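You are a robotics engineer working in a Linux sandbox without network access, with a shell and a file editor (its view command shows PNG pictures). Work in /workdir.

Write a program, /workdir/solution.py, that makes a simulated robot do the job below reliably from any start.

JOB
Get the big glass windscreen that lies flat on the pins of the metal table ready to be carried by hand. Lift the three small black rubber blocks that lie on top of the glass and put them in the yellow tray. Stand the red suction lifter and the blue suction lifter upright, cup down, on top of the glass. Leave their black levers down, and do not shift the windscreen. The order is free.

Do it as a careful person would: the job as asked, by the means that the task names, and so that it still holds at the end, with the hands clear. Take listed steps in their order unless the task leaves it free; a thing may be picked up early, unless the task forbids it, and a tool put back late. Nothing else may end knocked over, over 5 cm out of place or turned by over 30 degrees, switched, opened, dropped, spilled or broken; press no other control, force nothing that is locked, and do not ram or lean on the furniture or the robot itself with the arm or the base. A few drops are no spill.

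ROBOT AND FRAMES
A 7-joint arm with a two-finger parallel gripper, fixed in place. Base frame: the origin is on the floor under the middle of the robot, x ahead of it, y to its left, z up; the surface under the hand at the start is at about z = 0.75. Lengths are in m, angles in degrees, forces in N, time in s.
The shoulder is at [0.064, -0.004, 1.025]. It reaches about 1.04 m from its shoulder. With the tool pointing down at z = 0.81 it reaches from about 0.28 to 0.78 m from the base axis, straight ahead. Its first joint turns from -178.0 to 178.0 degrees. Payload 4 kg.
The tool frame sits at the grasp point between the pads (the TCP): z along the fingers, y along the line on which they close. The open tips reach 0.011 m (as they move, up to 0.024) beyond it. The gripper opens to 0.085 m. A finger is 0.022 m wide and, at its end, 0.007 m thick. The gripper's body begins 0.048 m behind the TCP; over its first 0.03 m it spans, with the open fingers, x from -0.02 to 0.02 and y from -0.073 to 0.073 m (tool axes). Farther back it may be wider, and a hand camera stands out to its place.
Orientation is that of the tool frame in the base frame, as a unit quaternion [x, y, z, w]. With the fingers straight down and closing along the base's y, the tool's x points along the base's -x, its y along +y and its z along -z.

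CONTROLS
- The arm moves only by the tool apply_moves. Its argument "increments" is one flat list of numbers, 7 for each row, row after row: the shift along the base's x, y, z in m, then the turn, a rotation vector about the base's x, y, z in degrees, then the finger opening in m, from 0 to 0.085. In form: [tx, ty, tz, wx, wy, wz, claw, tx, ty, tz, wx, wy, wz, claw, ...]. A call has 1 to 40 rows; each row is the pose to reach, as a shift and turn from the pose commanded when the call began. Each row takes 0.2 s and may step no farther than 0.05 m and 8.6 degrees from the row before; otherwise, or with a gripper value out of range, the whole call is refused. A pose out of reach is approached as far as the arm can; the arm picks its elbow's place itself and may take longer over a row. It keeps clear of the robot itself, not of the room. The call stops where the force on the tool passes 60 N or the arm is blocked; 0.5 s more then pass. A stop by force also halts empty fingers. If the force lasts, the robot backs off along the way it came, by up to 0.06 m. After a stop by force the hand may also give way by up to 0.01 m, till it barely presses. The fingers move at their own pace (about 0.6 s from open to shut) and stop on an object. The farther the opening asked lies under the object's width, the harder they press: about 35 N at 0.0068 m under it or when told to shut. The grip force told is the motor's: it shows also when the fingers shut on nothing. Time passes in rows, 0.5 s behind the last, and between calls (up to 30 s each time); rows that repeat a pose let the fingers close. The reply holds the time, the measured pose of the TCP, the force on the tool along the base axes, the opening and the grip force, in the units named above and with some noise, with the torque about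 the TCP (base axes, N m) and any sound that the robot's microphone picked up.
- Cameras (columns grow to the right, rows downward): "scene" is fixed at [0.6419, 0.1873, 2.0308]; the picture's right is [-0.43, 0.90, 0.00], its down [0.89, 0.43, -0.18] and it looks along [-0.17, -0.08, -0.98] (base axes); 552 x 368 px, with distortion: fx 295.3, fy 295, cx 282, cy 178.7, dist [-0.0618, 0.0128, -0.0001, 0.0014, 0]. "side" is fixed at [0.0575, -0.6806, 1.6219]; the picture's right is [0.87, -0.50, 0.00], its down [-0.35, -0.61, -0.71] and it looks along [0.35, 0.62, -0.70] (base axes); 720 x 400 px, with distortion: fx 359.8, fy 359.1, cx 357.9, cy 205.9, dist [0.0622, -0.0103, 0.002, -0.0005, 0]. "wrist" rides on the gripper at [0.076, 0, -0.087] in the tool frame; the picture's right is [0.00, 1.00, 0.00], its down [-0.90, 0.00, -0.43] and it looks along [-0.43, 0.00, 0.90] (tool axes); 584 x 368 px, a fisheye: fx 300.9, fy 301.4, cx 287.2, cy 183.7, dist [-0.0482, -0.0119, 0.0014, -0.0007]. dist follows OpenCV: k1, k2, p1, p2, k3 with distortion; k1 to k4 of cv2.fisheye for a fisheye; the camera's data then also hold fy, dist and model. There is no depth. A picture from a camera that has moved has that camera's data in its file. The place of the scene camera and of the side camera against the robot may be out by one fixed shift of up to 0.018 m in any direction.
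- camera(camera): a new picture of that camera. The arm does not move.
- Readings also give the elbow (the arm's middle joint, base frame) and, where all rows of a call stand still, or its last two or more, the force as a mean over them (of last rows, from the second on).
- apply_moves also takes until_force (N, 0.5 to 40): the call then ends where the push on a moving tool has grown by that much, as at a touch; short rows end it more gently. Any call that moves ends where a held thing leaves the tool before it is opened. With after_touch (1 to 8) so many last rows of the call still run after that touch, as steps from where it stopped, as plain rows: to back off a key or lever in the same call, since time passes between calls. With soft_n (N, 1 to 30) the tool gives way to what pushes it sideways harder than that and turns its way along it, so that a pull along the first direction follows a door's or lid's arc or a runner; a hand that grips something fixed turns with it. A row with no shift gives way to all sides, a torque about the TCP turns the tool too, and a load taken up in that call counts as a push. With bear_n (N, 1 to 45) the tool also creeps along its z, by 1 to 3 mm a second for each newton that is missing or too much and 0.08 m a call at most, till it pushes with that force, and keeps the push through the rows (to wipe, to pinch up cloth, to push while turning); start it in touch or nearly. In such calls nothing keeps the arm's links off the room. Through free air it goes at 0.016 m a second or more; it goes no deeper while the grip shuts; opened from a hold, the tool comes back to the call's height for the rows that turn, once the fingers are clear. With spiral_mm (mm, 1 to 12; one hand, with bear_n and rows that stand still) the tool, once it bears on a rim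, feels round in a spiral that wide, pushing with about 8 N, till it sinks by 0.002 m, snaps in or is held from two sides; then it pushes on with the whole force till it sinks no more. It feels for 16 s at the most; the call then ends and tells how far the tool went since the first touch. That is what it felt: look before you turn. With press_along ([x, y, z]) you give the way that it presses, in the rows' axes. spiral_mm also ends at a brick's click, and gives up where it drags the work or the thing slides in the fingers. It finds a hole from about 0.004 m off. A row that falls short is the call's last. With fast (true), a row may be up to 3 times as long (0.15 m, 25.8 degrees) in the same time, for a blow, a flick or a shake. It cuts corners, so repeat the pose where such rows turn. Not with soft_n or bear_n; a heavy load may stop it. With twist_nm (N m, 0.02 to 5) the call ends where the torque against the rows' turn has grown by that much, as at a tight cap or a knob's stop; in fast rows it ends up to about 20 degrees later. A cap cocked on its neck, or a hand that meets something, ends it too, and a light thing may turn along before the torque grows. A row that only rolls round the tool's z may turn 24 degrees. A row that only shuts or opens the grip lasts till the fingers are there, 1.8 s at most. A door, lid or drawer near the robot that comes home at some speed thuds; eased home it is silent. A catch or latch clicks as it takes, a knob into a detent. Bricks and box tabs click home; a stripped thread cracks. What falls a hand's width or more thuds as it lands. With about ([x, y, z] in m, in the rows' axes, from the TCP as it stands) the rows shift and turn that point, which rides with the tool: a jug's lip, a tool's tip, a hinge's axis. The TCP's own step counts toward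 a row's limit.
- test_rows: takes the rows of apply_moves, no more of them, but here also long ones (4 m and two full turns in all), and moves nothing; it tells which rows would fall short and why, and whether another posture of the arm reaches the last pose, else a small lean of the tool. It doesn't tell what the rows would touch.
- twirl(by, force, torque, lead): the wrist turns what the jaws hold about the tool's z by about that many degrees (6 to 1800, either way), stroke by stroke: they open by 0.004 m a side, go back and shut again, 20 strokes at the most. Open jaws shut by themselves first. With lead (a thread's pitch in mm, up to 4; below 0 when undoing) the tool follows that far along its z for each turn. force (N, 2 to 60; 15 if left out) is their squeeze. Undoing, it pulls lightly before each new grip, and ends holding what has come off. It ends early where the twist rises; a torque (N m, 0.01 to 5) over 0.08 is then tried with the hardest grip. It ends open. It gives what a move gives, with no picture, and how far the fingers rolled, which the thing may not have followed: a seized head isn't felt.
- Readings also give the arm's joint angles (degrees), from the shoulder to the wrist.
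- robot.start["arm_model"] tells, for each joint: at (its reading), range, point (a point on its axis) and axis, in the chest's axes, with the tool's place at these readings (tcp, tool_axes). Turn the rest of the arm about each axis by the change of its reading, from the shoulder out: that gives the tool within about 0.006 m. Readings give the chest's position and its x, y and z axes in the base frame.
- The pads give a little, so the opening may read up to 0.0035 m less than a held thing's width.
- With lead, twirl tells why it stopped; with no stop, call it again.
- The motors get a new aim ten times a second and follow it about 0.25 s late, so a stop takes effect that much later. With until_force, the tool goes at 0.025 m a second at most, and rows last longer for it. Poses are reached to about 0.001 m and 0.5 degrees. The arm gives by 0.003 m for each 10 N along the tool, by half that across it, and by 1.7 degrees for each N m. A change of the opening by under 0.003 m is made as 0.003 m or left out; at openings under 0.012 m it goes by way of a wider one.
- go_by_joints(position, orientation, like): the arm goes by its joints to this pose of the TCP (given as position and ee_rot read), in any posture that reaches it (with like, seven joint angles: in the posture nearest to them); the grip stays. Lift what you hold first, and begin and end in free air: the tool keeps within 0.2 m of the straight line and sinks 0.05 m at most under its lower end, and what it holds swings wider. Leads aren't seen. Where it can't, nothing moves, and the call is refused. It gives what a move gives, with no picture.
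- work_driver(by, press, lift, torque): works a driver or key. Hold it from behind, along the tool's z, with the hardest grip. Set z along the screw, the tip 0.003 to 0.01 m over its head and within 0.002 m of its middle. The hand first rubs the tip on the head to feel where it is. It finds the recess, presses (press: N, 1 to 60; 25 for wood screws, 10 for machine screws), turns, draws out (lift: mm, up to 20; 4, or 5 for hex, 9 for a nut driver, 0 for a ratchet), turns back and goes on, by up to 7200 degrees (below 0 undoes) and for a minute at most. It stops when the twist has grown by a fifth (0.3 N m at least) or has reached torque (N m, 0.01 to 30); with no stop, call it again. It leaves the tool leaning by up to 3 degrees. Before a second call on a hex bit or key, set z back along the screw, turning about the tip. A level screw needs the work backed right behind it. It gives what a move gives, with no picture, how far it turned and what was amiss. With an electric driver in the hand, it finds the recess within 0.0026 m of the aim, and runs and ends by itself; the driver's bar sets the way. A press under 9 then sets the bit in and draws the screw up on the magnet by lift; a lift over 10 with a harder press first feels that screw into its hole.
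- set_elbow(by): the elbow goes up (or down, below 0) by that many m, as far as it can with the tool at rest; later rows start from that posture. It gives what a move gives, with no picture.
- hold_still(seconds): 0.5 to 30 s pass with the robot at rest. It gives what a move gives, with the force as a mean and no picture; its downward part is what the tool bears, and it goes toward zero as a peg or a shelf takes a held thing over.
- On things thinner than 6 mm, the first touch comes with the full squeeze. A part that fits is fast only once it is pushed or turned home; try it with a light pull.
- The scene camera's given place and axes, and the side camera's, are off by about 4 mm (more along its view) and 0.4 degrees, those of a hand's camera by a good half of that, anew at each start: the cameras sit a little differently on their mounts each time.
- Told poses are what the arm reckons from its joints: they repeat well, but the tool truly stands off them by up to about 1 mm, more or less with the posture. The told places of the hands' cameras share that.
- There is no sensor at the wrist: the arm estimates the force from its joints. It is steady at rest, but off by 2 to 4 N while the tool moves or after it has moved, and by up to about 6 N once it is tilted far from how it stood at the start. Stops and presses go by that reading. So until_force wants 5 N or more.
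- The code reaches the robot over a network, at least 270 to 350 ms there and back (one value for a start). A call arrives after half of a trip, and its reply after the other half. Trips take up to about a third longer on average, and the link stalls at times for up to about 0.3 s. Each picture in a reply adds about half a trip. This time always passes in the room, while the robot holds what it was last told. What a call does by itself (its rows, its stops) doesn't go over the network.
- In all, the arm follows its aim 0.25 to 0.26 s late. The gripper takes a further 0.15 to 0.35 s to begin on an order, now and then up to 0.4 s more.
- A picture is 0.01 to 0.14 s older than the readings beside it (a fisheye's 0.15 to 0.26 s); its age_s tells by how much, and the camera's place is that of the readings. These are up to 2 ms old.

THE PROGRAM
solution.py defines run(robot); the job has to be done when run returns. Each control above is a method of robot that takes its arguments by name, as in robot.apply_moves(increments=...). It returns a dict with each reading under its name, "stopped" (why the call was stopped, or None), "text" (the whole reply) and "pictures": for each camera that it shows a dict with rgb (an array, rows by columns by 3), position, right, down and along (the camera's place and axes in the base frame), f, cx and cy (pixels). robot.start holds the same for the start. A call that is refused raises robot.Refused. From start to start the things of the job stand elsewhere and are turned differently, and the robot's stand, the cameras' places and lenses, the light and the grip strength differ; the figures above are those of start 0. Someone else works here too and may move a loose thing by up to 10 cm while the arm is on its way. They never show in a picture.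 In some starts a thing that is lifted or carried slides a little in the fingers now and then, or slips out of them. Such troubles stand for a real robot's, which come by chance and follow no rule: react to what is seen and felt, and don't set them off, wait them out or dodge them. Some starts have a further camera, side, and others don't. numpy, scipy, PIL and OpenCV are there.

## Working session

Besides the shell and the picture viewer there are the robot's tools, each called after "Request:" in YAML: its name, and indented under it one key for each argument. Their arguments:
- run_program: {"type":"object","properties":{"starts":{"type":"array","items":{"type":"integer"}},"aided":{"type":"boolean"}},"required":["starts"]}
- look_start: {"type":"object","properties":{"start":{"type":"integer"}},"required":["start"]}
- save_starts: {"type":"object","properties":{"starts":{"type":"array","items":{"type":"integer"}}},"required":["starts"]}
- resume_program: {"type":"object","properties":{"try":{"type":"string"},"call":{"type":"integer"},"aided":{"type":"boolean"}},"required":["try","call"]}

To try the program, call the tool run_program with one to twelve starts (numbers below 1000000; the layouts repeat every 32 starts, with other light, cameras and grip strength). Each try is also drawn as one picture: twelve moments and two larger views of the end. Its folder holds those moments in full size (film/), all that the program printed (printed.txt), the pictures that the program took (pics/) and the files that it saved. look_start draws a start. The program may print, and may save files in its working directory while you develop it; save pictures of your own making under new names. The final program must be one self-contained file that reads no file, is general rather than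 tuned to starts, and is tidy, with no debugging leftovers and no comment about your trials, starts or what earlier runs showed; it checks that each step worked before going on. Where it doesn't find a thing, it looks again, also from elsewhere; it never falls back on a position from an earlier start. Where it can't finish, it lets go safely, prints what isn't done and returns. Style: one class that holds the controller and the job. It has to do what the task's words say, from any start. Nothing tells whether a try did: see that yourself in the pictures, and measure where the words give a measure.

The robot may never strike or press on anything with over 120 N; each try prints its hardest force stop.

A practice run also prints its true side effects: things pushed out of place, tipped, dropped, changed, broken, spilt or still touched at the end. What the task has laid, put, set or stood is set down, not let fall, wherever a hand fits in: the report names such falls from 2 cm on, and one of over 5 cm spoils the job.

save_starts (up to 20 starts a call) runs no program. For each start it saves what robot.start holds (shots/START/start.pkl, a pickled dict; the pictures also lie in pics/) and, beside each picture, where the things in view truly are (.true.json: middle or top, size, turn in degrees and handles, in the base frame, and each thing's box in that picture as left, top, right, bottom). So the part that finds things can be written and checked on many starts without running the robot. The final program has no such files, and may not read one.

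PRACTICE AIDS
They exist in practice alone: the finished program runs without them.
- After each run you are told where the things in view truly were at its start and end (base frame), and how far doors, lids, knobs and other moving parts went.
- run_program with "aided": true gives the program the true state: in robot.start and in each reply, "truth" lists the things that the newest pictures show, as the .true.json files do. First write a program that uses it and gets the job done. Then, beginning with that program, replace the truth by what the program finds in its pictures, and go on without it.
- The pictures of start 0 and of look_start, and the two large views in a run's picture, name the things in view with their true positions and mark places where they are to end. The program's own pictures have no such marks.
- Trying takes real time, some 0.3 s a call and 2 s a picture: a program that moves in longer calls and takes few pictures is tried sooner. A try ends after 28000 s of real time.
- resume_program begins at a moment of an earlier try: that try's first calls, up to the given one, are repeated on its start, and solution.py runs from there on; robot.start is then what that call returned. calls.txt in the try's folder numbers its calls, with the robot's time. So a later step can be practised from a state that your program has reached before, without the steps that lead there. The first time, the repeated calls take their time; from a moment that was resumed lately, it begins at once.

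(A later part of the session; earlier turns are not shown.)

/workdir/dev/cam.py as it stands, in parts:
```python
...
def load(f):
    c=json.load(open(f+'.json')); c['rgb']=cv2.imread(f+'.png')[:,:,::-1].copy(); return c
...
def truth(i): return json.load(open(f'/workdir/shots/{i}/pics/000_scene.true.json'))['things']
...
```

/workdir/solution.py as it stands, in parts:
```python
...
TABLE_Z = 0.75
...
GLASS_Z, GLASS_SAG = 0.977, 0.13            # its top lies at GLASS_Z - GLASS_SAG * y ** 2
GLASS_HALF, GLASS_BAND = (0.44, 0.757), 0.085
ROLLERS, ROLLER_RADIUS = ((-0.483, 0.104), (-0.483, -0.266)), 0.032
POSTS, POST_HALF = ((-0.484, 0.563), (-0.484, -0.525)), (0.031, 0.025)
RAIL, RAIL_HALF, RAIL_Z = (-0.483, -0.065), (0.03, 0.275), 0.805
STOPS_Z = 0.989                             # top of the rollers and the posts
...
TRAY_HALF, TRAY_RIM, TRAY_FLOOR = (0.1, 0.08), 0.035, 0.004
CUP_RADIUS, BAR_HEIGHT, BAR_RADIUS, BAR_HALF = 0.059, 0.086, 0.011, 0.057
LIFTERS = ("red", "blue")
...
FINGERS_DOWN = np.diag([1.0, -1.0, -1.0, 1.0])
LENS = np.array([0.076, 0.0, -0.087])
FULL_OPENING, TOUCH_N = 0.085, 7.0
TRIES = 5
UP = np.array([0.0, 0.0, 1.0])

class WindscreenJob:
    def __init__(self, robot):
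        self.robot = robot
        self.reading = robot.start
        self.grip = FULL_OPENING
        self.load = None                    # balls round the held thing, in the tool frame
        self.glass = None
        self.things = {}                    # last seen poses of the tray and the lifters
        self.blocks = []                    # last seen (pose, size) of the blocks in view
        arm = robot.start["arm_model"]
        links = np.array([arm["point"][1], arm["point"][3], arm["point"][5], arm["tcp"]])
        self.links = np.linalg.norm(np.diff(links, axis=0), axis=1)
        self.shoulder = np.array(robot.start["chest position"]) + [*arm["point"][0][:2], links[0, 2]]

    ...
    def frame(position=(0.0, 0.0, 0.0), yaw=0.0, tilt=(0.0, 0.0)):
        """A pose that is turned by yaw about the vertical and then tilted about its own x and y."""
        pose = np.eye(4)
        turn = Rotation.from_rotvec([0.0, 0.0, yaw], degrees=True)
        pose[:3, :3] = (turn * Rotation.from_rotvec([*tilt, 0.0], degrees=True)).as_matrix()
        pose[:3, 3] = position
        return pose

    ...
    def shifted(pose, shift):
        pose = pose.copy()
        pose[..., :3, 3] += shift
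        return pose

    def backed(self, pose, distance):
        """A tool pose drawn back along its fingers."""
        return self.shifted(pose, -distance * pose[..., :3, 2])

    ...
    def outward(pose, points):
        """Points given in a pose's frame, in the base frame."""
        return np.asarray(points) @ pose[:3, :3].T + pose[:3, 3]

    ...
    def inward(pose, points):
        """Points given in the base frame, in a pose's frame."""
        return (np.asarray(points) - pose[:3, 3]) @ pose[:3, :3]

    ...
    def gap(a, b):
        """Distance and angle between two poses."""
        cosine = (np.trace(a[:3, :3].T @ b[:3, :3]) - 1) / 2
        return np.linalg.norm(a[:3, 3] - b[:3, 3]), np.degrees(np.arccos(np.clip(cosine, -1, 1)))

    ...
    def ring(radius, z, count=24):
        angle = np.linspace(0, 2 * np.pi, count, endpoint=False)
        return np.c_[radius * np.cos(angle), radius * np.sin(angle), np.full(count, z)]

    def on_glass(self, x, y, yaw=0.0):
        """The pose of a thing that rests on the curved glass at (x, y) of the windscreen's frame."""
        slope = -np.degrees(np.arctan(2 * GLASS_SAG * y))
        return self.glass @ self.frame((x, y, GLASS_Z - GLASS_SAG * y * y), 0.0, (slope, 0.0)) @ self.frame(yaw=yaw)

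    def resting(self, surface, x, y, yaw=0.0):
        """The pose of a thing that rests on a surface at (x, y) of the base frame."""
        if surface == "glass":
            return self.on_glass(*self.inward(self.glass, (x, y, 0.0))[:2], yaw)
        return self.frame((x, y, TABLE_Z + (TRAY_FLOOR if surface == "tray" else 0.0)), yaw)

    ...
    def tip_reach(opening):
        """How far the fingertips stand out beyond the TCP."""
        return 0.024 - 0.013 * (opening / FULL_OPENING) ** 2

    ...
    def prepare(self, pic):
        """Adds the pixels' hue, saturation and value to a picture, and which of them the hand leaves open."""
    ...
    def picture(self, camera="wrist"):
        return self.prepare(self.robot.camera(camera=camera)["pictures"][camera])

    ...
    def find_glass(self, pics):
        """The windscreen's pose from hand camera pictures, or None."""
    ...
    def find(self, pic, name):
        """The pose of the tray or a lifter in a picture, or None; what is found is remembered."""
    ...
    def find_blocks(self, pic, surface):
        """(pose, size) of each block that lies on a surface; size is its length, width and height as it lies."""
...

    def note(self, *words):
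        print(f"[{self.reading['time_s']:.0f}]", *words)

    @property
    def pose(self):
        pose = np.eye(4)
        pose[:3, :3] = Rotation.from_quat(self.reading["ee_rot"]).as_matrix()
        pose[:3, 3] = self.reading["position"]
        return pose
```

```bash
cd /workdir; python3 - <<'E'
s=open('solution.py').read()
i=s.index('    def note(self')
s=s[:i]+'''    def note(self, *words):
        print(f"[{self.reading['time_s']:.0f}]", *words)

    def look(self, camera="wrist"):
        """Takes a picture and updates the places of the tray and the lifters; returns it and what it shows."""
        pic = self.picture(camera)
        return pic, [name for name in ("tray", *LIFTERS) if name != self.held and self.find(pic, name) is not None]

    # ------------------------------------------------------------------ reach and clearance

    def joints(self, poses):
        """The arm's joint angles for tool poses, with the elbow up."""
        upper, fore, hand = self.links
        side, fingers = poses[..., :3, 0], poses[..., :3, 2]
        x, y, z = np.moveaxis(poses[..., :3, 3] - hand * fingers - self.shoulder, -1, 0)
        swing = np.arctan2(y, x)
        bend = np.arccos(np.clip((x * x + y * y + z * z - upper ** 2 - fore ** 2) / (2 * upper * fore), -1, 1))
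        lean = np.arctan2(np.hypot(x, y), z) - np.arctan2(fore * np.sin(bend), upper + fore * np.cos(bend))
        slant = np.sin(lean + bend)
        forearm = np.stack([slant * np.cos(swing), slant * np.sin(swing), np.cos(lean + bend)], -1)
        elbow_axis = np.stack([-np.sin(swing), np.cos(swing), 0 * swing], -1)
        wrist_axis = np.cross(forearm, fingers)

        def turn(start, end, axis):
            return np.arctan2(np.sum(np.cross(start, end) * axis, -1), np.sum(start * end, -1))

        return np.degrees(np.stack([swing, lean, 0 * swing, bend, turn(elbow_axis, wrist_axis, -forearm),
                                    np.arccos(np.clip(np.sum(forearm * fingers, -1), -1, 1)),
                                    turn(np.cross(fingers, wrist_axis), side, -fingers)], -1))

    def ease(self, poses):
        """By how many degrees the tightest joint stays within its comfortable range; below 0 is out of reach."""
        angles = self.joints(poses)[..., 3:]
        return np.minimum(angles - (16, -130, 12, -168), (143, 130, 114, 168) - angles).min(-1)

    def obstacles(self, without=()):
        """Upright prisms (pose, half length, half width, rounding, bottom, top, sag) round all that is in the way."""
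        def fixed(centre):
            return self.glass @ self.frame((*centre, 0.0))

        prisms = [(fixed(centre), 0.0, 0.0, ROLLER_RADIUS, 0.0, STOPS_Z + 0.01, 0.0) for centre in ROLLERS]
        prisms += [(fixed(centre), *POST_HALF, 0.0, 0.0, STOPS_Z, 0.0) for centre in POSTS]
        prisms.append((fixed(RAIL), *RAIL_HALF, 0.0, 0.0, RAIL_Z, 0.0))
        if "glass" not in without:
            prisms.append((self.glass, *GLASS_HALF, 0.0, GLASS_Z - 0.01, GLASS_Z, GLASS_SAG))
        for name, pose in self.things.items():
            if name in without or name == self.held:
                continue
            if name == "tray":
                for side, wall in product((-1, 1), np.eye(2)):
                    middle = pose @ self.frame((*(side * wall * TRAY_HALF * 0.98), 0.0))
                    prisms.append((middle, *((1 - wall) * TRAY_HALF), 0.004, -1.0, TRAY_RIM, 0.0))
            else:
                prisms.append((pose, 0.0, 0.0, CUP_RADIUS, 0.0, 0.03, 0.0))
                prisms.append((pose, BAR_HALF, BAR_RADIUS, 0.0, 0.0, BAR_HEIGHT + BAR_RADIUS, 0.0))
                prisms.append((pose @ self.frame((0.0, -0.04, 0.0)), 0.014, 0.04, 0.0, 0.0, 0.045, 0.0))
        if "blocks" not in without:
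            prisms += [(pose, size[0] / 2, size[1] / 2, 0.0, 0.0, size[2], 0.0) for pose, size in self.blocks]
        return prisms

    def clearance(self, poses, opening, prisms, load=None):
        """The least distance from the hand and its load to the prisms, for each tool pose."""
        half, tip = opening / 2, self.tip_reach(opening)
        balls = [(0.0, 0.0, z, 0.046) for z in np.arange(-0.095, -0.3, -0.035)]
        balls += [(0.0, 0.0, -0.31, 0.07), (*LENS, 0.022)]
        for side in (-1, 1):
            balls += [(0.0, side * (half + 0.003), tip - 0.011, 0.011), (0.0, side * (half + 0.01), -0.012, 0.016),
                      (0.0, side * (half + 0.018), -0.038, 0.02), (0.0, side * 0.05, -0.065, 0.026),
                      (0.06, side * 0.025, -0.16, 0.035)]
        balls = np.array(balls) if load is None else np.vstack([balls, load])
        centres = np.einsum("...ij,bj->...bi", poses[..., :3, :3], balls[:, :3]) + poses[..., None, :3, 3]
        least = np.full(poses.shape[:-2], np.inf)
        for pose, half_x, half_y, rounding, bottom, top, sag in prisms:
            x, y, z = np.moveaxis(self.inward(pose, centres), -1, 0)
            beside = np.hypot(np.maximum(abs(x) - half_x, 0), np.maximum(abs(y) - half_y, 0)) - rounding
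            beyond = abs(z + sag * y * y - (top + bottom) / 2) - (top - bottom) / 2
            distance = np.hypot(np.maximum(beside, 0), np.maximum(beyond, 0))
            least = np.minimum(least, (distance - balls[:, 3]).min(-1))
        return least

    # ------------------------------------------------------------------ paths

    def to_polar(self, pose):
        """(swing, radius, height, roll, tilt x, tilt y) of a tool pose about the shoulder's upright axis."""
        x, y, _ = pose[:3, 3] - self.shoulder
        turn = Rotation.from_matrix((pose @ FINGERS_DOWN)[:3, :3])
        yaw = 2 * np.degrees(np.arctan2(*turn.as_quat()[2:]))
        tilt = (Rotation.from_rotvec(-yaw * UP, degrees=True) * turn).as_rotvec(degrees=True)
        swing, last_joint = np.degrees(np.arctan2(y, x)), self.joints(pose)[6]
        roll = last_joint + (yaw - swing - last_joint + 180) % 360 - 180
        return np.array([swing, np.hypot(x, y), pose[2, 3], roll, *tilt[:2]])

    def from_polar(self, polar):
        swing, radius, height, roll, tilt_x, tilt_y = np.asarray(polar, float).T
        poses = np.tile(np.eye(4), (len(swing), 1, 1))
        turn = Rotation.from_rotvec(np.outer(swing + roll, UP), degrees=True)
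        poses[:, :3, :3] = (turn * Rotation.from_rotvec(np.c_[tilt_x, tilt_y, 0 * roll], degrees=True)).as_matrix()
        poses[:, :3, 3] = np.c_[self.shoulder[0] + radius * np.cos(np.radians(swing)),
                                self.shoulder[1] + radius * np.sin(np.radians(swing)), height]
        return poses @ FINGERS_DOWN

    def path(self, keys, step=0.035):
        """Tool poses, one for each row, that lead round the shoulder through polar key poses."""
        rows = []
        for start, end in zip(keys, keys[1:]):
            change = end - start
            length = np.linalg.norm([np.radians(change[0]) * max(start[1], end[1]), *change[1:3]])
            angle = np.linalg.norm([change[0] + change[3], *change[4:]])
            count = int(np.ceil(max(length / step, angle / 6.5, 1e-3)))
            rows.extend(start + np.outer(np.arange(1, count + 1) / count, change))
        return self.from_polar(rows)

    def route(self, start, goal, opening, load=None, without=()):
        """Polar key poses of a way that is within reach and clear of everything, or None."""
        ends = np.array([start, goal])
        prisms = self.obstacles(without)
        room, ease = self.clearance(ends, opening, prisms, load), min(self.ease(ends).min() - 1, 2)
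        hang = 0.03 if load is None else max(0.03, (load[:, 3] - load[:, :3] @ start[2, :3]).max())

        def climb(pose, height, radius, aside):
            if pose[2, 3] > height - 0.01:
                top = self.to_polar(pose)
                return [self.to_polar(pose), np.r_[top[0], min(top[1], radius), top[2:]]]
            rise = height - pose[2, 3]
            away = -self.glass[:3, 0] * (aside if rise > 0.12 else 0.0)
            keys = [self.to_polar(self.shifted(pose, shift)) for shift in
                    (0 * UP, away + 0.25 * rise * UP, away + 0.6 * rise * UP, away + rise * UP)]
            keys[-1][1] = min(keys[-1][1], radius)
            return keys

        ways = [[self.to_polar(start), self.to_polar(goal)]]
        for extra, radius, aside in product((0.0, 0.05, 0.1), (1.0, 0.7, 0.6, 0.5, 0.4), (0.0, 0.03)):
            height = STOPS_Z + 0.04 + hang + extra
            ways.append(climb(start, height, radius, aside) + climb(goal, height, radius, aside)[::-1])
        best, best_spare = None, -1.0
        for keys in ways:
            poses = self.path(keys, 0.02)
            if self.ease(poses).min() < ease:
                continue
            from_ends = np.linalg.norm(poses[:, None, :3, 3] - ends[:, :3, 3], axis=-1)
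            wanted = np.minimum((room + 0.2 * from_ends).min(1), 0.027)
            clear = self.clearance(poses, opening, prisms, load)
            spare = (clear - wanted).min()
            if spare > -0.002:
                return keys
            if spare > best_spare and clear.min() > min(0.006, room.min() - 0.002):
                best, best_spare = keys, spare
        return best

    # ------------------------------------------------------------------ moving

    @property
    def pose(self):
        pose = np.eye(4)
        pose[:3, :3] = Rotation.from_quat(self.reading["ee_rot"]).as_matrix()
        pose[:3, 3] = self.reading["position"]
        return pose

    def send(self, poses, **options):
        """Drives through tool poses, one a row. Returns why the arm stopped early, or None."""
        poses = np.asarray(poses)
        for part in np.array_split(poses, -(-len(poses) // 25)):
            now = self.pose
            turns = Rotation.from_matrix(part[:, :3, :3] @ now[:3, :3].T).as_rotvec(degrees=True)
            rows = np.c_[part[:, :3, 3] - now[:3, 3], turns, np.full(len(part), self.grip)]
            self.reading = self.robot.apply_moves(increments=rows.ravel().tolist(), **options)
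            self.debug(options)
            if self.held and self.reading["opening"] < 0.007:
                held, self.held, self.load = self.held, None, None
                self.things.pop(held, None)
                raise RuntimeError(f"the {self.label(held)} slipped out of the fingers")
            if self.reading["stopped"] or self.gap(self.pose, part[-1])[0] > 0.012:
                return self.reading["stopped"] or "fell short"
        return None

    def debug(self, options):
        r = self.reading
        extra = {k: v for k, v in r.items() if k not in ("text", "time_s", "position", "ee_rot", "force", "mean force", "torque", "opening", "grip_force", "joint angles", "elbow", "chest position", "chest axes", "truth", "pictures", "joints allow a turn about the tool's z of") and v is not None}
        self.note("  at", r["position"], "F", r.get("mean force", r["force"]), "o", r["opening"], r["grip_force"], "q", r["joint angles"], options, extra)
        if self.held and "truth" in r:
            near = [t for t in r["truth"] if "centre" in t and "size" in t and np.linalg.norm(np.array(t["centre"]) - r["position"]) < 0.08]
            for t in near:
                self.note("     truth in hand", t["name"], self.inward(self.pose, t["centre"]).round(4), t["tilt"], t["foot_top_z"])

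    def slide(self, goal, step=0.02, **options):
        """A short move straight to a tool pose. Returns why the arm stopped early, or None."""
        return self.send([*self.path([self.to_polar(self.pose), self.to_polar(goal)], step), goal], **options)

    def set_grip(self, opening):
        self.grip = opening
        self.send([self.pose] * 3)

    def swing_to(self, goal):
        """Goes through free air by the joints, into the elbow-up posture."""
        self.reading = self.robot.go_by_joints(position=goal[:3, 3].tolist(), like=self.joints(goal).tolist(),
                                               orientation=Rotation.from_matrix(goal[:3, :3]).as_quat().tolist())
        self.debug("joints")

    def travel(self, goal):
        """Takes the hand and its load to a tool pose by a clear way."""
        keys = self.route(self.pose, goal, max(self.grip, self.reading["opening"]), self.load)
        if keys is None:
            raise RuntimeError("no clear way was found")
        stop = self.send([*self.path(keys, 0.028 if self.held else 0.04), goal])
        distance, angle = self.gap(self.pose, goal)
        if stop or distance > 0.008 or angle > 4:
            raise RuntimeError(f"the arm didn't arrive ({stop})")

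    def view(self, point, distance):
        """Takes the hand camera to where it looks down on a point, and looks."""
        x, y, _ = point - self.shoulder
        swing = np.degrees(np.arctan2(y, x))
        poses = self.from_polar([(swing, 0.0, 0.0, roll, tilt_x, tilt_y) for roll, tilt_x, tilt_y in
                                 product(range(-150, 151, 15), (-20, -10, 0, 10, 20), (-30, -20, -10, 0, 10))])
        sight = np.array([-np.sin(np.radians(15)), 0.0, np.cos(np.radians(15))])
        poses[:, :3, 3] = point - poses[:, :3, :3] @ (LENS + distance * sight)
        slant = np.degrees(np.arccos(-(poses[:, 2, :3] @ sight).clip(-1, 1)))
        merit = self.merit(poses, self.grip, self.obstacles(), self.load) - slant / 25 - self.effort(poses)
        for pose in poses[np.argsort(-merit)[:8]]:
            if self.ease(pose) > 0 and self.route(self.pose, pose, self.grip, self.load) is not None:
                self.travel(pose)
                return self.look()
        raise RuntimeError("no place to look from was found")

    # ------------------------------------------------------------------ choosing grips and places

    def merit(self, poses, opening, prisms, load=None):
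        """0 for tool poses with reach and room to spare, less where they are tight, far less where they fail."""
        ease, room = self.ease(poses), self.clearance(poses, opening, prisms, load)
        return np.minimum(ease / 15 - 1, 0) + 2 * np.minimum(room / 0.03 - 1, 0) - 100 * ((ease < 0) | (room < 0.002))

    def effort(self, poses):
        """A small cost for turning the hand from where it is, which also keeps a choice from changing."""
        cosine = (np.einsum("...ij,ij->...", poses[..., :3, :3], self.pose[:3, :3]) - 1) / 2
        angle = np.degrees(np.arccos(cosine.clip(-1, 1)))
        return angle / 600 + 0.15 * (angle > 6)

    def block_grips(self, size):
        """Tool poses in a block's frame, across its narrow side and just over the surface, and their costs."""
        grips, costs = [], []
        for yaw, lean in product((0, 180), range(-35, 36, 5)):
            height = 0.002 + 0.011 * np.sin(np.radians(abs(lean)))
            tips = self.frame((0.0, 0.0, height), yaw, (0.0, lean)) @ FINGERS_DOWN
            grips.append(self.backed(tips, self.tip_reach(size[1]) - 0.001))
            costs.append((lean / 25) ** 2)
        return np.array(grips), np.array(costs)

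    def lifter_grips(self):
        """Tool poses in a lifter's frame, across the middle of its bar, and their costs."""
        grips, costs = [], []
        leans = [(0, 0), *product((10, 20, 25, 30), range(0, 360, 15))]
        for (lean, way), side in product(leans, (-1, 1)):
            way, slant = np.radians(way), np.radians(lean)
            fingers = np.array([np.sin(slant) * np.cos(way), np.sin(slant) * np.sin(way), -np.cos(slant)])
            closing = side * np.cross(fingers, (1.0, 0.0, 0.0)) / np.hypot(*fingers[1:])
            grip = self.frame(BAR_HEIGHT * UP)
            grip[:3, :3] = np.c_[np.cross(closing, fingers), closing, fingers]
            grips.append(self.backed(grip, -0.002))
            costs.append(0.5 * fingers[0] ** 2 + 2.5 * fingers[1] ** 2)
        return np.array(grips), np.array(costs)

    def tray_spots(self):
        """Poses for a block on the tray's floor, and their costs."""
        spots = list(product(np.linspace(-0.056, 0.056, 5), np.linspace(-0.036, 0.036, 3), range(0, 360, 15)))
        poses = np.array([self.things["tray"] @ self.frame((x, y, TRAY_FLOOR), yaw) for x, y, yaw in spots])
        costs = np.zeros(len(spots))
        for block, _ in self.blocks:
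            costs += np.maximum(0, 2 - np.linalg.norm(poses[:, :3, 3] - block[:3, 3], axis=1) / 0.026) * 3
        return poses, costs

    def glass_spots(self, name):
        """Poses for a lifter on the glass, best well in from the edge and to its own side, and their costs."""
        others = [self.things[other][:3, 3] for other in LIFTERS if other != name and other in self.things]
        own = self.inward(self.glass, self.things[name][:3, 3])[1]
        side = np.sign(own - (self.inward(self.glass, others[0])[1] if others else 0.0))
        spots = list(product(np.arange(0.1, 0.25, 0.02), np.arange(-0.26, 0.27, 0.04)))
        turns = np.array([self.frame(yaw=yaw) for yaw in range(0, 360, 15)])
        poses = np.array([self.on_glass(depth - GLASS_HALF[0], y) for depth, y in spots])
        costs = np.array([((0.24 - depth) / 0.07) ** 2 + ((y - 0.18 * side) / 0.1) ** 2 for depth, y in spots])
        for other in others:
            costs += 100 * (np.linalg.norm(poses[:, :3, 3] - other, axis=1) < 0.2)
        return (poses[:, None] @ turns).reshape(-1, 4, 4), np.repeat(costs, len(turns))

    def choose(self, thing, grips, spots, item):
        """The best grip and spot with a clear way between them. thing is None once the hand holds it."""
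        (grips, grip_costs), (spots, spot_costs) = grips, spots
        prisms = self.obstacles((item["name"], "glass"))
        merits = -grip_costs
        if thing is not None:
            picks = thing @ grips
            hovers = self.backed(picks, item["standoff"])
            below = () if thing[2, 3] < GLASS_Z - 0.1 else ("glass",)
            near = self.obstacles((item["name"], *below))
            merits = merits - self.effort(picks) + np.min([self.merit(poses, item["opening"], near) for poses in
                                                           (picks, (picks + hovers) / 2, hovers)], 0)
        kept = np.argsort(-merits)[:60]
        places = spots @ grips[kept, None]
        ease = np.minimum(self.ease(places), self.ease(self.shifted(places, HOVER * UP)))
        merits = merits[kept, None] - spot_costs + np.minimum(ease / 15 - 1, 0) - 100 * (ease < 0)
        options = []
        for index, row, merit in zip(kept, places, merits):
            best = np.argsort(-merit)[:150]
            room = self.clearance(row[best], item["release"], prisms, self.carried(item, grips[index]))
            total = merit[best] + 2 * np.minimum(room / 0.025 - 1, 0) - 100 * (room < 0.002)
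            options += [(total[i], index, row[best[i]]) for i in np.argsort(-total)[:3 if thing is not None else 12]]
        for total, index, place in sorted(options, key=lambda option: -option[0])[:60]:
            start = self.pose if thing is None else self.shifted(thing @ grips[index], HOVER * UP)
            if total > -50 and self.route(start, self.shifted(place, HOVER * UP), item["release"],
                                          self.carried(item, grips[index]), (item["name"],)) is not None:
                self.note("choice", round(total, 2), self.to_polar(start).round(2), self.to_polar(place).round(2),
                          self.inward(self.glass, place[:3, 3]).round(3))
                return grips[index], place
        raise RuntimeError(f"no way to carry the {self.label(item['name'])} was found")

    def carried(self, item, grip):
        """The balls round an item, in the frame of the tool that holds it."""
        return np.c_[self.inward(grip, item["balls"][:, :3]), item["balls"][:, 3]]

    @staticmethod
    def label(name):
        return f"{name} lifter" if name in LIFTERS else name

    # ------------------------------------------------------------------ picking and placing

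    def pick(self, item, thing, locate, grips, spots):
        """Looks at a thing from close by until it stays put, grips it and lifts it clear. Returns the grip."""
        self.grip = item["opening"]
        for looks in range(TRIES):
            grip, _ = self.choose(thing, grips, spots(), item)
            goal = thing @ grip
            hover = self.backed(goal, item["standoff"])
            distance, angle = self.gap(self.pose, hover)
            if looks and distance < 0.025 and angle < 20:
                break
            self.travel(hover)
            thing = locate(thing)
            if thing is None:
                raise RuntimeError(f"the {self.label(item['name'])} isn't where it was")
        else:
            raise RuntimeError(f"the {self.label(item['name'])} keeps moving")
        self.send([*self.path([self.to_polar(pose) for pose in (
            self.pose, self.backed(goal, 0.07), self.backed(goal, item["guard"]))], 0.02)])
        if self.slide(goal, 0.005, until_force=TOUCH_N + 2) and self.gap(self.pose, goal)[0] > 0.004:
            self.slide(hover)
            raise RuntimeError(f"the fingers met something on the way to the {self.label(item['name'])}")
        self.set_grip(0.0)
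        if not -0.006 < self.reading["opening"] - item["width"] < 0.004:
            self.set_grip(item["opening"])
            self.slide(hover)
            raise RuntimeError(f"the fingers missed the {self.label(item['name'])}")
        grip = np.linalg.inv(thing) @ self.pose
        self.held, self.load = item["name"], self.carried(item, grip)
        self.slide(self.shifted(self.pose, HOVER * UP), 0.008)
        return grip

    def set_down(self, item, place):
        """Lowers the held thing from over its place until it rests, lets go and draws back."""
        lowest = self.shifted(place, -0.02 * UP)
        if not self.slide(lowest, 0.004, until_force=TOUCH_N):
            self.slide(self.shifted(place, HOVER * UP))
            raise RuntimeError(f"nothing bore the {self.label(self.held)}")
        self.note("touch at", round(self.pose[2, 3] - place[2, 3], 4))
        self.held = self.load = None
        self.set_grip(item["release"])
        self.slide(self.backed(self.pose, 0.06), 0.012)

    def move_block(self, block, size, surface):
        item = {"name": "block", "width": size[1], "opening": size[1] + 0.028, "release": size[1] + 0.012,
                "standoff": 0.09, "guard": size[2] + 0.01, "balls": np.array([(x, 0.0, size[2] / 2, 0.011) for x in (-0.008, 0.008)])}

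        def others(blocks, pose):
            return [other for other in blocks if self.gap(other[0], pose)[0] > 0.015]

        def locate(before):
            found = self.find_blocks(self.look()[0], surface)
            alike = [pose for pose, seen_size in found if seen_size == size and self.gap(pose, before)[0] < 0.03]
            if not alike:
                return None
            pose = min(alike, key=lambda pose: self.gap(pose, before)[0])
            self.blocks = others(found, pose)
            return pose

        self.blocks = others(self.blocks, block)
        grip = self.pick(item, block, locate, self.block_grips(size), self.tray_spots)
        self.search("tray")
        _, place = self.choose(None, (grip[None], np.zeros(1)), self.tray_spots(), item)
        self.travel(self.shifted(place, HOVER * UP))
        self.set_down(item, place)

    def move_lifter(self, name):
        balls = [(*point, 0.016) for point in self.ring(0.045, 0.015, 12)]
        balls += [(0.0, -0.068, 0.039, 0.017), (-0.047, 0.0, BAR_HEIGHT, 0.013), (0.047, 0.0, BAR_HEIGHT, 0.013)]
        item = {"name": name, "width": 2 * BAR_RADIUS, "opening": 0.052, "release": 0.046,
                "standoff": 0.11, "guard": 0.04, "balls": np.array(balls)}
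        grip = self.pick(item, self.things[name], lambda _: self.things[name] if name in self.look()[1] else None,
                         self.lifter_grips(), lambda: self.glass_spots(name))
        _, place = self.choose(None, (grip[None], np.zeros(1)), self.glass_spots(name), item)
        self.travel(self.shifted(place, HOVER * UP))
        self.set_down(item, place)
        self.things[name] = place @ np.linalg.inv(grip)

    # ------------------------------------------------------------------ the job

    def survey(self):
        """Finds the windscreen from above its near edge, and the things round it."""
        pics = [self.prepare(self.reading["pictures"]["wrist"])]
        scene = self.prepare(self.reading["pictures"]["scene"])
        side = 1 if self.pose[1, 3] > 0 else -1
        for radius, height in ((0.47, 1.2), (0.55, 1.16), (0.4, 1.24)):
            for swing in (32 * side, 0, -32 * side):
                self.swing_to(self.from_polar([(swing, radius, height, 0, 0, -20)])[0])
                pics.append(self.picture())
            side = -side
            self.glass = self.find_glass(pics[1:])
            if self.glass is not None:
                break
        else:
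            raise RuntimeError("the windscreen wasn't found")
        for pic, name in product([scene, *pics], ("tray", *LIFTERS)):
            self.find(pic, name)

    def search(self, name):
        """Brings the tray or a lifter into the hand camera's view, looking wider if it isn't where it was."""
        def places():
            if name in self.things:
                yield self.things[name][:3, 3]
            if self.find(self.picture("scene"), name) is not None:
                yield self.things[name][:3, 3]
            for y in (-0.55, -0.2, 0.15, 0.5):
                yield self.outward(self.glass, (-0.62, y, TABLE_Z))
            for y in (0.3, -0.3):
                yield self.outward(self.glass, (-0.3, y, GLASS_Z))

        for place in places():
            pic, shown = self.view(place, 0.36 if place[2] < GLASS_Z - 0.1 else 0.3)
            if name in shown:
                if name == "tray":
                    self.blocks = self.find_blocks(pic, "tray")
                return
        raise RuntimeError(f"the {self.label(name)} wasn't found")

    def clear_block(self):
        """Moves one block into the tray. Returns False if none is left on the glass."""
        pic, _ = self.view(self.outward(self.glass, (-0.34, -0.04, GLASS_Z)), 0.28)
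        self.blocks = self.find_blocks(pic, "glass")
        if not self.blocks:
            return False
        self.move_block(*self.blocks[0], "glass")
        return True

    def run(self):
        self.survey()
        for _ in range(8):
            try:
                if not self.clear_block():
                    break
            except RuntimeError as setback:
                self.note("SETBACK", setback)
        for name in LIFTERS:
            for _ in range(3):
                try:
                    self.search(name)
                    if self.things[name][2, 3] > 0.85:
                        break
                    self.move_lifter(name)
                except RuntimeError as setback:
                    self.note("SETBACK", setback)
        self.search("tray")
        self.note("in tray", len(self.blocks))


def run(robot):
    WindscreenJob(robot).run()
'''
s=s.replace('''        self.load = None                    # balls round the held thing, in the tool frame
''','''        self.held = None                    # name of the thing in the fingers
        self.load = None                    # balls (x, y, z, radius) round it, in the tool frame
''').replace('''TRIES = 5
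''','''HOVER = 0.03
TRIES = 5
''')
open('solution.py','w').write(s)
E
cat > dev/t3.py <<'E'
import sys,time; sys.path.insert(0,'/workdir')
from cam import *
import solution as S
from scipy.spatial.transform import Rotation
np.set_printoptions(suppress=True,linewidth=200)
class R: pass
def setpose(J,T): J.reading=dict(J.reading,position=T[:3,3].tolist(),ee_rot=Rotation.from_matrix(T[:3,:3]).as_quat().tolist())
for i in range(32):
    r=R(); r.start=start(i); J=S.WindscreenJob(r); notes=[]; J.note=lambda *a: notes.append(a)
    if i<3: print(J.joints(J.pose).round(1),r.start['joint angles'],J.links,J.shoulder)
    T=truth(i); W=[t for t in T if 'windscreen' in t['name']][0]['centre']; J.glass=J.frame((*W[:2],0))
    L=sorted([t for t in T if t['name']=='suction lifter'],key=lambda t:-t['centre'][1])
    for n,t in zip(S.LIFTERS,L): J.things[n]=J.frame((*t['centre'][:2],0.75),t['yaw'])
    t=[t for t in T if 'top' in t][0]; J.things['tray']=J.frame((*t['top'][:2],0.75),t['yaw'])
    setpose(J,J.from_polar([(0,0.47,1.2,0,0,-20)])[0])
    size=S.BLOCK_SIZE
    item = {"name": "block", "width": size[1], "opening": size[1] + 0.028, "release": size[1] + 0.012,"standoff": 0.09, "guard": size[2] + 0.01, "balls": np.array([(x, 0.0, size[2] / 2, 0.011) for x in (-0.008, 0.008)])}
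    print('---',i)
    for b in [t for t in T if 'block' in t['name']]:
        t0=time.time()
        try: g,p=J.choose(J.resting('glass',*b['centre'][:2]),J.block_grips(size),J.tray_spots(),item); J.blocks.append((p@np.linalg.inv(g),size)); 
        except RuntimeError as e: print('FAIL',e); continue
        if notes[-1][1]<-1.2: print('  B',*notes[-1][1:-1],round(time.time()-t0,1))
    balls = [(*point, 0.016) for point in J.ring(0.045, 0.015, 12)]+[(0.0, -0.068, 0.039, 0.017), (-0.047, 0.0, .086, 0.013), (0.047, 0.0, .086, 0.013)]
    for n in S.LIFTERS:
        item = {"name": n, "opening": 0.052, "release": 0.046,"standoff": 0.11, "guard": 0.04, "balls": np.array(balls)}
        t0=time.time()
        try: g,p=J.choose(J.things[n],J.lifter_grips(),J.glass_spots(n),item); J.things[n]=p@np.linalg.inv(g); print('  L',*notes[-1][1:],round(time.time()-t0,1))
        except RuntimeError as e: print('FAIL',e)
E
cd dev; python3 t3.py
```

```text
[ 44.6  14.2   0.   69.3   0.1  96.6 135.4] [44.5, 14.2, 0.1, 69.3, 0.0, 96.6, 135.7] [0.42071071 0.31445839 0.30950029] [0.0599 0.     1.0247]
--- 0
  B -2.67 [-10.48   0.56   1.03  10.28   2.33  -9.99] [ -26.03    0.33    0.78 -107.97    0.    -10.  ] 0.3
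  L -0.43 [  48.59    0.56    0.86 -119.78    8.87  -28.66] [ 18.52   0.76   1.06  -5.09   6.15 -28.08] [-0.199  0.184  1.057] 1.0
  L -0.1 [-56.11   0.47   0.86  56.11   0.   -25.  ] [-10.1    0.73   1.06   9.51   2.77 -24.98] [-0.199 -0.184  1.057] 0.6
[ -13.8    1.1   -0.    78.7    0.1  100.  -166.1] [-0.1, 0.8, 14.3, 79.0, -0.2, 100.1, -165.5] [0.4207669  0.31439831 0.30950016] [0.0599 0.0001 1.0248]
--- 1
  B -2.51 [ -5.02   0.6    1.03   4.71   2.36 -14.99] [-39.96   0.34   0.78 -84.04   0.   -15.  ] 0.2
  L -0.8 [ 49.22   0.38   0.86 -70.22  -0.   -30.  ] [ 18.9    0.77   1.06  -3.36  -2.11 -29.45] [-0.239  0.143  1.059] 0.8
  L -0.35 [-48.59   0.55   0.86  27.4    8.87 -28.66] [ -5.82   0.77   1.06 -27.06  11.24 -27.18] [-0.199 -0.184  1.057] 0.9
[  -0.4    0.4   -0.    85.5    0.1   94.1 -179.2] [-113.6, -25.6, -72.9, 84.0, -25.0, 102.7, -143.1] [0.42079289 0.31451175 0.30950021] [0.06   0.0001 1.0249]
--- 2
  B -2.69 [-4.98  0.6   1.03  4.88  2.34 -5.  ] [ 22.06   0.34   0.78 138.94  -0.    -5.  ] 0.3
  L -1.01 [ 61.49   0.57   0.86  10.82  16.64 -24.96] [ 18.9    0.77   1.06 -37.05  14.58 -25.67] [-0.239  0.143  1.059] 0.8
  L -0.62 [-52.89   0.44   0.86  -1.22  22.68 -19.64] [ -5.82   0.77   1.06 -58.98  23.91 -17.13] [-0.199 -0.184  1.057] 0.9
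--- 3
  B -2.53 [ -0.19   0.59   1.03  -0.12   2.36 -14.99] [  8.6    0.31   0.78 101.4    0.   -15.  ] 0.2
  L -1.19 [ 40.99   0.51   0.86 -41.99  -0.   -30.  ] [ 22.89   0.77   1.06  -7.35  -2.11 -29.45] [-0.259  0.143  1.059] 0.8
  L -0.44 [-59.45   0.51   0.86 130.45  -0.   -25.  ] [ -2.13   0.75   1.06   1.53   2.77 -24.98] [-0.219 -0.184  1.057] 0.8
--- 4
  L -0.42 [-5.69  0.24  0.86 50.5  -8.87 28.66] [  7.12   0.72   1.06 141.38  -6.47  30.1 ] [-0.199  0.184  1.057] 0.7
  L -0.37 [-74.59   0.79   0.86  18.59  -0.   -30.  ] [-21.18   0.77   1.06   5.48   2.7  -29.29] [-0.199 -0.184  1.057] 0.8
--- 5
  B -2.18 [ -5.03   0.6    1.03   4.72   2.36 -14.99] [  4.69   0.32   0.78 119.31  -0.   -15.  ] 0.2
  L -0.99 [ 54.92   0.62   0.86   0.39  16.64 -24.96] [ 18.91   0.77   1.06 -22.12  14.49 -25.13] [-0.239  0.144  1.059] 0.8
  L -0.38 [-44.07   0.44   0.86 108.07   0.   -30.  ] [ -5.81   0.77   1.06   5.09   2.81 -29.98] [-0.199 -0.184  1.057] 0.8
--- 6
  B -2.57 [ -5.34   0.55   1.03   5.03   2.35 -14.99] [ 27.67   0.29   0.78  92.33  -0.   -15.  ] 0.2
  L -0.3 [ 55.54   0.5    0.86 -45.54   0.   -30.  ] [ 22.02   0.77   1.06  -6.33  -2.7  -29.29] [-0.199  0.184  1.057] 0.8
  L -0.29 [-49.88   0.34   0.86  63.41   7.09 -23.97] [ -6.2    0.72   1.06 -25.85   9.44 -22.54] [-0.199 -0.184  1.057] 0.8
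--- 7
  B -2.69 [-9.67  0.61  1.03  9.57  2.34 -5.  ] [ 20.45   0.34   0.78 142.55   0.    -5.  ] 0.2
  L -1.16 [ 49.52   0.53   0.86  46.48  -0.   -25.  ] [ 15.32   0.75   1.06   0.13  -2.08 -24.45] [-0.239  0.143  1.059] 0.8
  L -0.61 [-34.17   0.34   0.86  11.28  22.68  19.64] [  -9.47    0.78    1.06 -137.12   20.37   21.22] [-0.199 -0.184  1.057] 1.2
--- 8
  B -2.7 [-0.1   0.55  1.03 -0.1   2.33 -9.99] [-24.73   0.32   0.78 127.73   0.   -10.  ] 0.2
  L -0.63 [  40.01    0.32    0.86 -134.82   -8.87  -28.66] [ 26.     0.78   1.06  21.81 -10.78 -26.65] [-0.219  0.184  1.057] 0.8
  L -0.27 [-62.47   0.44   0.86  34.55   5.48 -19.23] [ -2.22   0.72   1.06 -14.17   8.11 -18.47] [-0.199 -0.184  1.057] 0.8
--- 9
  B -2.83 [-5.34  0.55  1.03  5.14  2.33 -9.99] [   0.01    0.31    0.78 -104.01    0.    -10.  ] 0.2
  L -0.51 [ 52.18   0.46   0.86   9.13  16.64 -24.96] [ 22.01   0.77   1.06 -40.01  13.99 -25.87] [-0.199  0.184  1.057] 0.7
  L -0.28 [-40.15   0.45   0.86  29.68   7.09 -23.97] [ -6.23   0.72   1.06 -40.75   8.99 -22.  ] [-0.199 -0.184  1.057] 0.8
--- 10
  B -2.57 [ -0.19   0.59   1.03  -0.12   2.36 -14.99] [ 35.86   0.29   0.78 109.14   0.   -15.  ] 0.3
  L -1.19 [ 50.36   0.68   0.86 -51.36  -0.   -30.  ] [ 22.9    0.77   1.06  -7.36  -2.11 -29.45] [-0.259  0.143  1.059] 0.8
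  L -0.58 [-46.56   0.47   0.86   1.74  18.52 -16.79] [ -2.13   0.75   1.06 -46.28  20.37 -14.73] [-0.219 -0.184  1.057] 0.8
--- 11
  B -2.53 [ -5.37   0.55   1.03   5.07   2.35 -14.99] [ 58.05   0.3    0.78 107.95  -0.   -15.  ] 0.3
  L -0.29 [ 60.58   0.52   0.86 -56.58  -0.   -30.  ] [ 22.     0.77   1.06  -6.31  -2.7  -29.29] [-0.199  0.184  1.057] 0.9
  L -0.45 [-37.2    0.31   0.86  35.38  18.52 -16.79] [ -6.24   0.72   1.06 -72.09  19.12 -14.11] [-0.199 -0.184  1.057] 0.9
--- 12
  B -1.21 [ 11.58   0.6    1.03 -11.53  -0.95  -5.  ] [  37.29    0.27    0.78 -129.29   -0.     -5.  ] 0.2
  B -1.37 [-10.52   0.55   1.03  10.22   2.35 -14.99] [  24.02    0.23    0.78 -131.02   -0.    -15.  ] 0.2
  L -0.37 [  55.74    0.53    0.86 -109.74    0.    -30.  ] [ 18.48   0.76   1.06 -17.76  -2.81 -29.98] [-0.199  0.184  1.057] 0.8
  L -0.42 [-60.52   0.38   0.86   0.44   5.48  19.23] [ -10.39    0.71    1.06 -154.17    2.85   19.97] [-0.219 -0.184  1.057] 1.6
--- 13
  B -2.18 [ -9.67   0.6    1.03   9.36   2.35 -14.99] [-36.71   0.36   0.78 -96.29  -0.   -15.  ] 0.3
  L -0.77 [44.89  0.36  0.86 31.92 -8.87 28.66] [ 14.9    0.77   1.06 148.47  -6.78  29.29] [-0.219  0.143  1.059] 0.9
  L -0.42 [-59.88   0.67   0.86 -27.12  -0.   -30.  ] [ -9.49   0.78   1.06  -6.21   2.7  -29.29] [-0.199 -0.184  1.057] 0.8
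--- 14
  B -2.49 [-5.36  0.55  1.03  5.16  2.33 -9.99] [ 43.22   0.33   0.78 107.78  -0.   -10.  ] 0.2
  L -0.51 [ 62.28   0.6    0.86   1.03  16.64 -24.96] [ 21.99   0.77   1.06 -39.99  13.99 -25.87] [-0.199  0.184  1.057] 0.8
  L -0.16 [-39.18   0.45   0.86  38.26   5.48 -19.23] [ -6.37   0.7    1.06   5.     8.21 -19.16] [-0.219 -0.184  1.057] 0.8
--- 15
  B -2.69 [-4.97  0.6   1.03  4.87  2.34 -5.  ] [-17.44   0.35   0.78 138.44   0.    -5.  ] 0.3
  L -0.93 [ 13.11   0.36   0.86 -33.42 -16.64 -24.96] [ 18.91   0.77   1.06  30.32 -18.09 -23.33] [-0.239  0.143  1.059] 0.8
  L -0.29 [-48.31   0.57   0.86  43.31   0.   -30.  ] [ -5.79   0.77   1.06   5.08   2.81 -29.98] [-0.199 -0.184  1.057] 0.8
--- 16
  B -1.4 [ -5.02   0.6    1.03   4.71   2.36 -14.99] [ -6.74   0.23   0.78 122.74   0.   -15.  ] 0.2
  L -1.43 [  59.54    0.54    0.86 -133.01    7.09  -23.97] [ 19.4    0.75   1.06 -20.42   4.94 -24.04] [-0.259  0.143  1.059] 0.8
  L -0.33 [-48.97   0.51   0.86  78.97  -0.   -30.  ] [ -5.8    0.77   1.06   5.08   2.81 -29.98] [-0.199 -0.184  1.057] 0.8
--- 17
  B -1.22 [ 16.28   0.61   1.03 -16.15  -0.96 -15.  ] [ 38.83   0.25   0.78 115.17  -0.   -15.  ] 0.3
  B -1.29 [-5.31  0.55  1.03  5.21  2.33 -5.  ] [ 24.49   0.27   0.78 114.51   0.    -5.  ] 0.3
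  L -0.34 [ 56.98   0.47   0.86 -92.98  -0.   -30.  ] [ 22.02   0.77   1.06  -6.33  -2.7  -29.29] [-0.199  0.184  1.057] 0.8
  L -0.31 [-36.59   0.33   0.86  81.59   0.   -25.  ] [ -6.17   0.72   1.06  20.6    2.68 -25.68] [-0.199 -0.184  1.057] 0.9
--- 18
  B -2.18 [ -0.18   0.59   1.03  -0.13   2.36 -14.99] [ -12.08    0.33    0.78 -104.92    0.    -15.  ] 0.3
  L -1.23 [ 32.46   0.42   0.86 -67.46   0.   -30.  ] [ 22.91   0.77   1.06  -7.37  -2.11 -29.45] [-0.259  0.143  1.059] 0.9
  L -0.42 [-52.03   0.7    0.86  -8.97  -0.   -25.  ] [ -2.12   0.75   1.06   1.53   2.77 -24.98] [-0.219 -0.184  1.057] 0.8
--- 19
  B -2.79 [-0.12  0.55  1.03  0.02  2.33 -5.  ] [   2.04    0.32    0.78 -140.04   -0.     -5.  ] 0.3
  L -0.72 [ 64.31   0.48   0.86  15.    16.64 -24.96] [ 25.97   0.78   1.06 -29.04  13.87 -25.17] [-0.219  0.184  1.057] 0.9
  L -0.26 [-62.47   0.41   0.86  94.47   0.   -20.  ] [ -2.23   0.72   1.06   1.76   2.73 -19.99] [-0.199 -0.184  1.057] 0.9
--- 20
  B -2.47 [-10.58   0.55   1.03  10.17   2.37 -19.99] [-51.95   0.37   0.78 -65.05  -0.   -20.  ] 0.2
  L -0.43 [ 47.53   0.43   0.86  44.47  -0.   -30.  ] [ 18.48   0.76   1.06  -2.79  -2.7  -29.29] [-0.199  0.184  1.057] 0.7
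  L -0.45 [-65.61   0.55   0.86 -18.47  -5.48 -19.23] [-10.41   0.71   1.06  25.85  -2.85 -19.97] [-0.219 -0.184  1.057] 0.8
--- 21
  L -1.39 [ 46.45   0.51   0.86   7.86  16.64 -24.96] [ 22.92   0.77   1.06 -26.13  14.49 -25.13] [-0.259  0.144  1.059] 0.7
  L -0.43 [-58.49   0.54   0.86 121.49   0.   -25.  ] [ -2.12   0.75   1.06   1.53   2.77 -24.98] [-0.219 -0.184  1.057] 0.8
--- 22
  B -2.18 [-10.53   0.55   1.03  10.23   2.35 -14.99] [ -56.36    0.38    0.78 -108.64    0.    -15.  ] 0.3
  L -0.46 [  50.19    0.48    0.86 -133.19    0.    -25.  ] [ 18.98   0.74   1.06  -3.41  -2.67 -24.29] [-0.219  0.184  1.057] 0.8
  L -0.33 [-60.52   0.65   0.86  17.05   7.09 -23.97] [-10.15   0.73   1.06 -36.84   8.99 -22.  ] [-0.199 -0.184  1.057] 0.8
--- 23
  B -1.55 [ 16.26   0.61   1.03 -16.14  -0.96 -15.  ] [   4.46    0.22    0.78 -129.46    0.    -15.  ] 0.3
  B -1.58 [-5.33  0.55  1.03  5.23  2.33 -5.  ] [  21.02    0.24    0.78 -116.02   -0.     -5.  ] 0.3
  L -0.34 [ 54.15   0.55   0.86 -89.15  -0.   -30.  ] [ 22.03   0.77   1.06   8.59  -2.42 -28.64] [-0.199  0.184  1.057] 0.8
  L -0.4 [-37.19   0.25   0.86 116.72   7.09 -23.97] [ -6.19   0.72   1.06   4.14   9.85 -23.86] [-0.199 -0.184  1.057] 0.8
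--- 24
  B -2.55 [-10.39   0.56   1.03  10.39   2.32   0.  ] [-33.34   0.38   0.78 -24.66   0.     0.  ] 0.2
  L -0.32 [ 52.26   0.36   0.86 -78.26   0.   -30.  ] [ 18.52   0.76   1.06  12.1   -2.42 -28.64] [-0.199  0.184  1.057] 0.8
  L -0.52 [-56.69   0.69   0.86  16.88  18.52 -16.79] [-10.08   0.73   1.06 -23.31  20.82 -15.26] [-0.199 -0.184  1.057] 0.9
--- 25
  B -1.46 [ 11.57   0.6    1.03 -11.53  -0.95  -5.  ] [  27.61    0.24    0.78 -150.61   -0.     -5.  ] 0.3
  B -2.71 [-10.44   0.56   1.03  10.34   2.33  -5.  ] [ 33.45   0.33   0.78 143.55   0.    -5.  ] 0.2
  L -0.48 [ 53.8    0.58   0.86  -7.11 -16.64 -24.96] [ 18.5    0.76   1.06  30.88 -18.49 -22.87] [-0.199  0.184  1.057] 0.9
  L -0.53 [-34.4    0.38   0.86  -2.12  17.58  -9.54] [-10.42   0.71   1.06 -81.51  17.52  -6.82] [-0.219 -0.184  1.057] 0.9
--- 26
  B -2.7 [-4.9   0.6   1.03  4.69  2.33 -9.99] [ 11.57   0.33   0.78 121.43  -0.   -10.  ] 0.2
  L -0.83 [ 41.29   0.51   0.86 -80.29  -0.   -30.  ] [ 18.93   0.77   1.06  11.56  -1.88 -28.95] [-0.239  0.144  1.059] 0.8
  L -0.41 [-35.97   0.44   0.86 115.97   0.   -30.  ] [ -5.81   0.77   1.06  -9.88   2.7  -29.29] [-0.199 -0.184  1.057] 0.8
--- 27
  B -2.18 [-24.75   0.6    1.03  24.44   2.35 -14.99] [ -59.44    0.32    0.78 -115.56    0.    -15.  ] 0.2
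  L -0.47 [ -9.97   0.35   0.86  30.16  18.52 -16.79] [  7.14   0.72   1.06 -69.38  17.23 -19.23] [-0.199  0.184  1.057] 0.8
  L -0.43 [-69.35   0.78   0.86  77.04 -16.64 -24.96] [-21.19   0.77   1.06  24.26 -13.87 -25.17] [-0.199 -0.184  1.057] 0.8
--- 28
  B -2.69 [-5.31  0.55  1.03  5.21  2.33 -5.  ] [ -26.06    0.34    0.78 -123.94   -0.     -5.  ] 0.3
  L -0.48 [54.06  0.38  0.86 31.75 -8.87 28.66] [ 22.02   0.77   1.06 156.49  -6.07  28.78] [-0.199  0.184  1.057] 1.0
  L -0.37 [-63.12   0.72   0.86 131.12   0.    25.  ] [ -6.22   0.72   1.06 155.71  -2.39  23.65] [-0.199 -0.184  1.057] 1.0
--- 29
  L -0.54 [ -2.47   0.24   0.86  84.78  16.64 -24.96] [ 18.51   0.76   1.06 -21.58  13.87 -25.17] [-0.199  0.184  1.057] 0.9
  L -0.28 [-61.44   0.63   0.86  35.44   0.   -25.  ] [-10.13   0.73   1.06  -5.44   2.67 -24.29] [-0.199 -0.184  1.057] 0.8
--- 30
  B -1.21 [ 19.17   0.67   1.03 -19.04  -0.96 -15.  ] [ 32.55   0.31   0.78 134.45  -0.   -15.  ] 0.3
  L -1.33 [ 69.63   0.73   0.86 -88.32  16.64 -24.96] [ 22.91   0.77   1.06 -26.12  14.49 -25.13] [-0.259  0.144  1.059] 1.0
  L -0.48 [-15.09   0.26   0.86   7.58  13.43  21.09] [  -2.14    0.75    1.06 -145.96   11.09   22.56] [-0.219 -0.184  1.057] 0.8
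--- 31
  B -2.38 [-10.44   0.56   1.03  10.34   2.33  -5.  ] [-60.43   0.42   0.78 -72.57   0.    -5.  ] 0.2
  L -0.34 [ 39.92   0.34   0.86 -74.92  -0.   -30.  ] [ 18.52   0.76   1.06  12.1   -2.42 -28.64] [-0.199  0.184  1.057] 0.8
  L -0.3 [-71.27   0.59   0.86 109.27  -0.   -25.  ] [-10.09   0.73   1.06  24.51   2.68 -25.68] [-0.199 -0.184  1.057] 0.9
```

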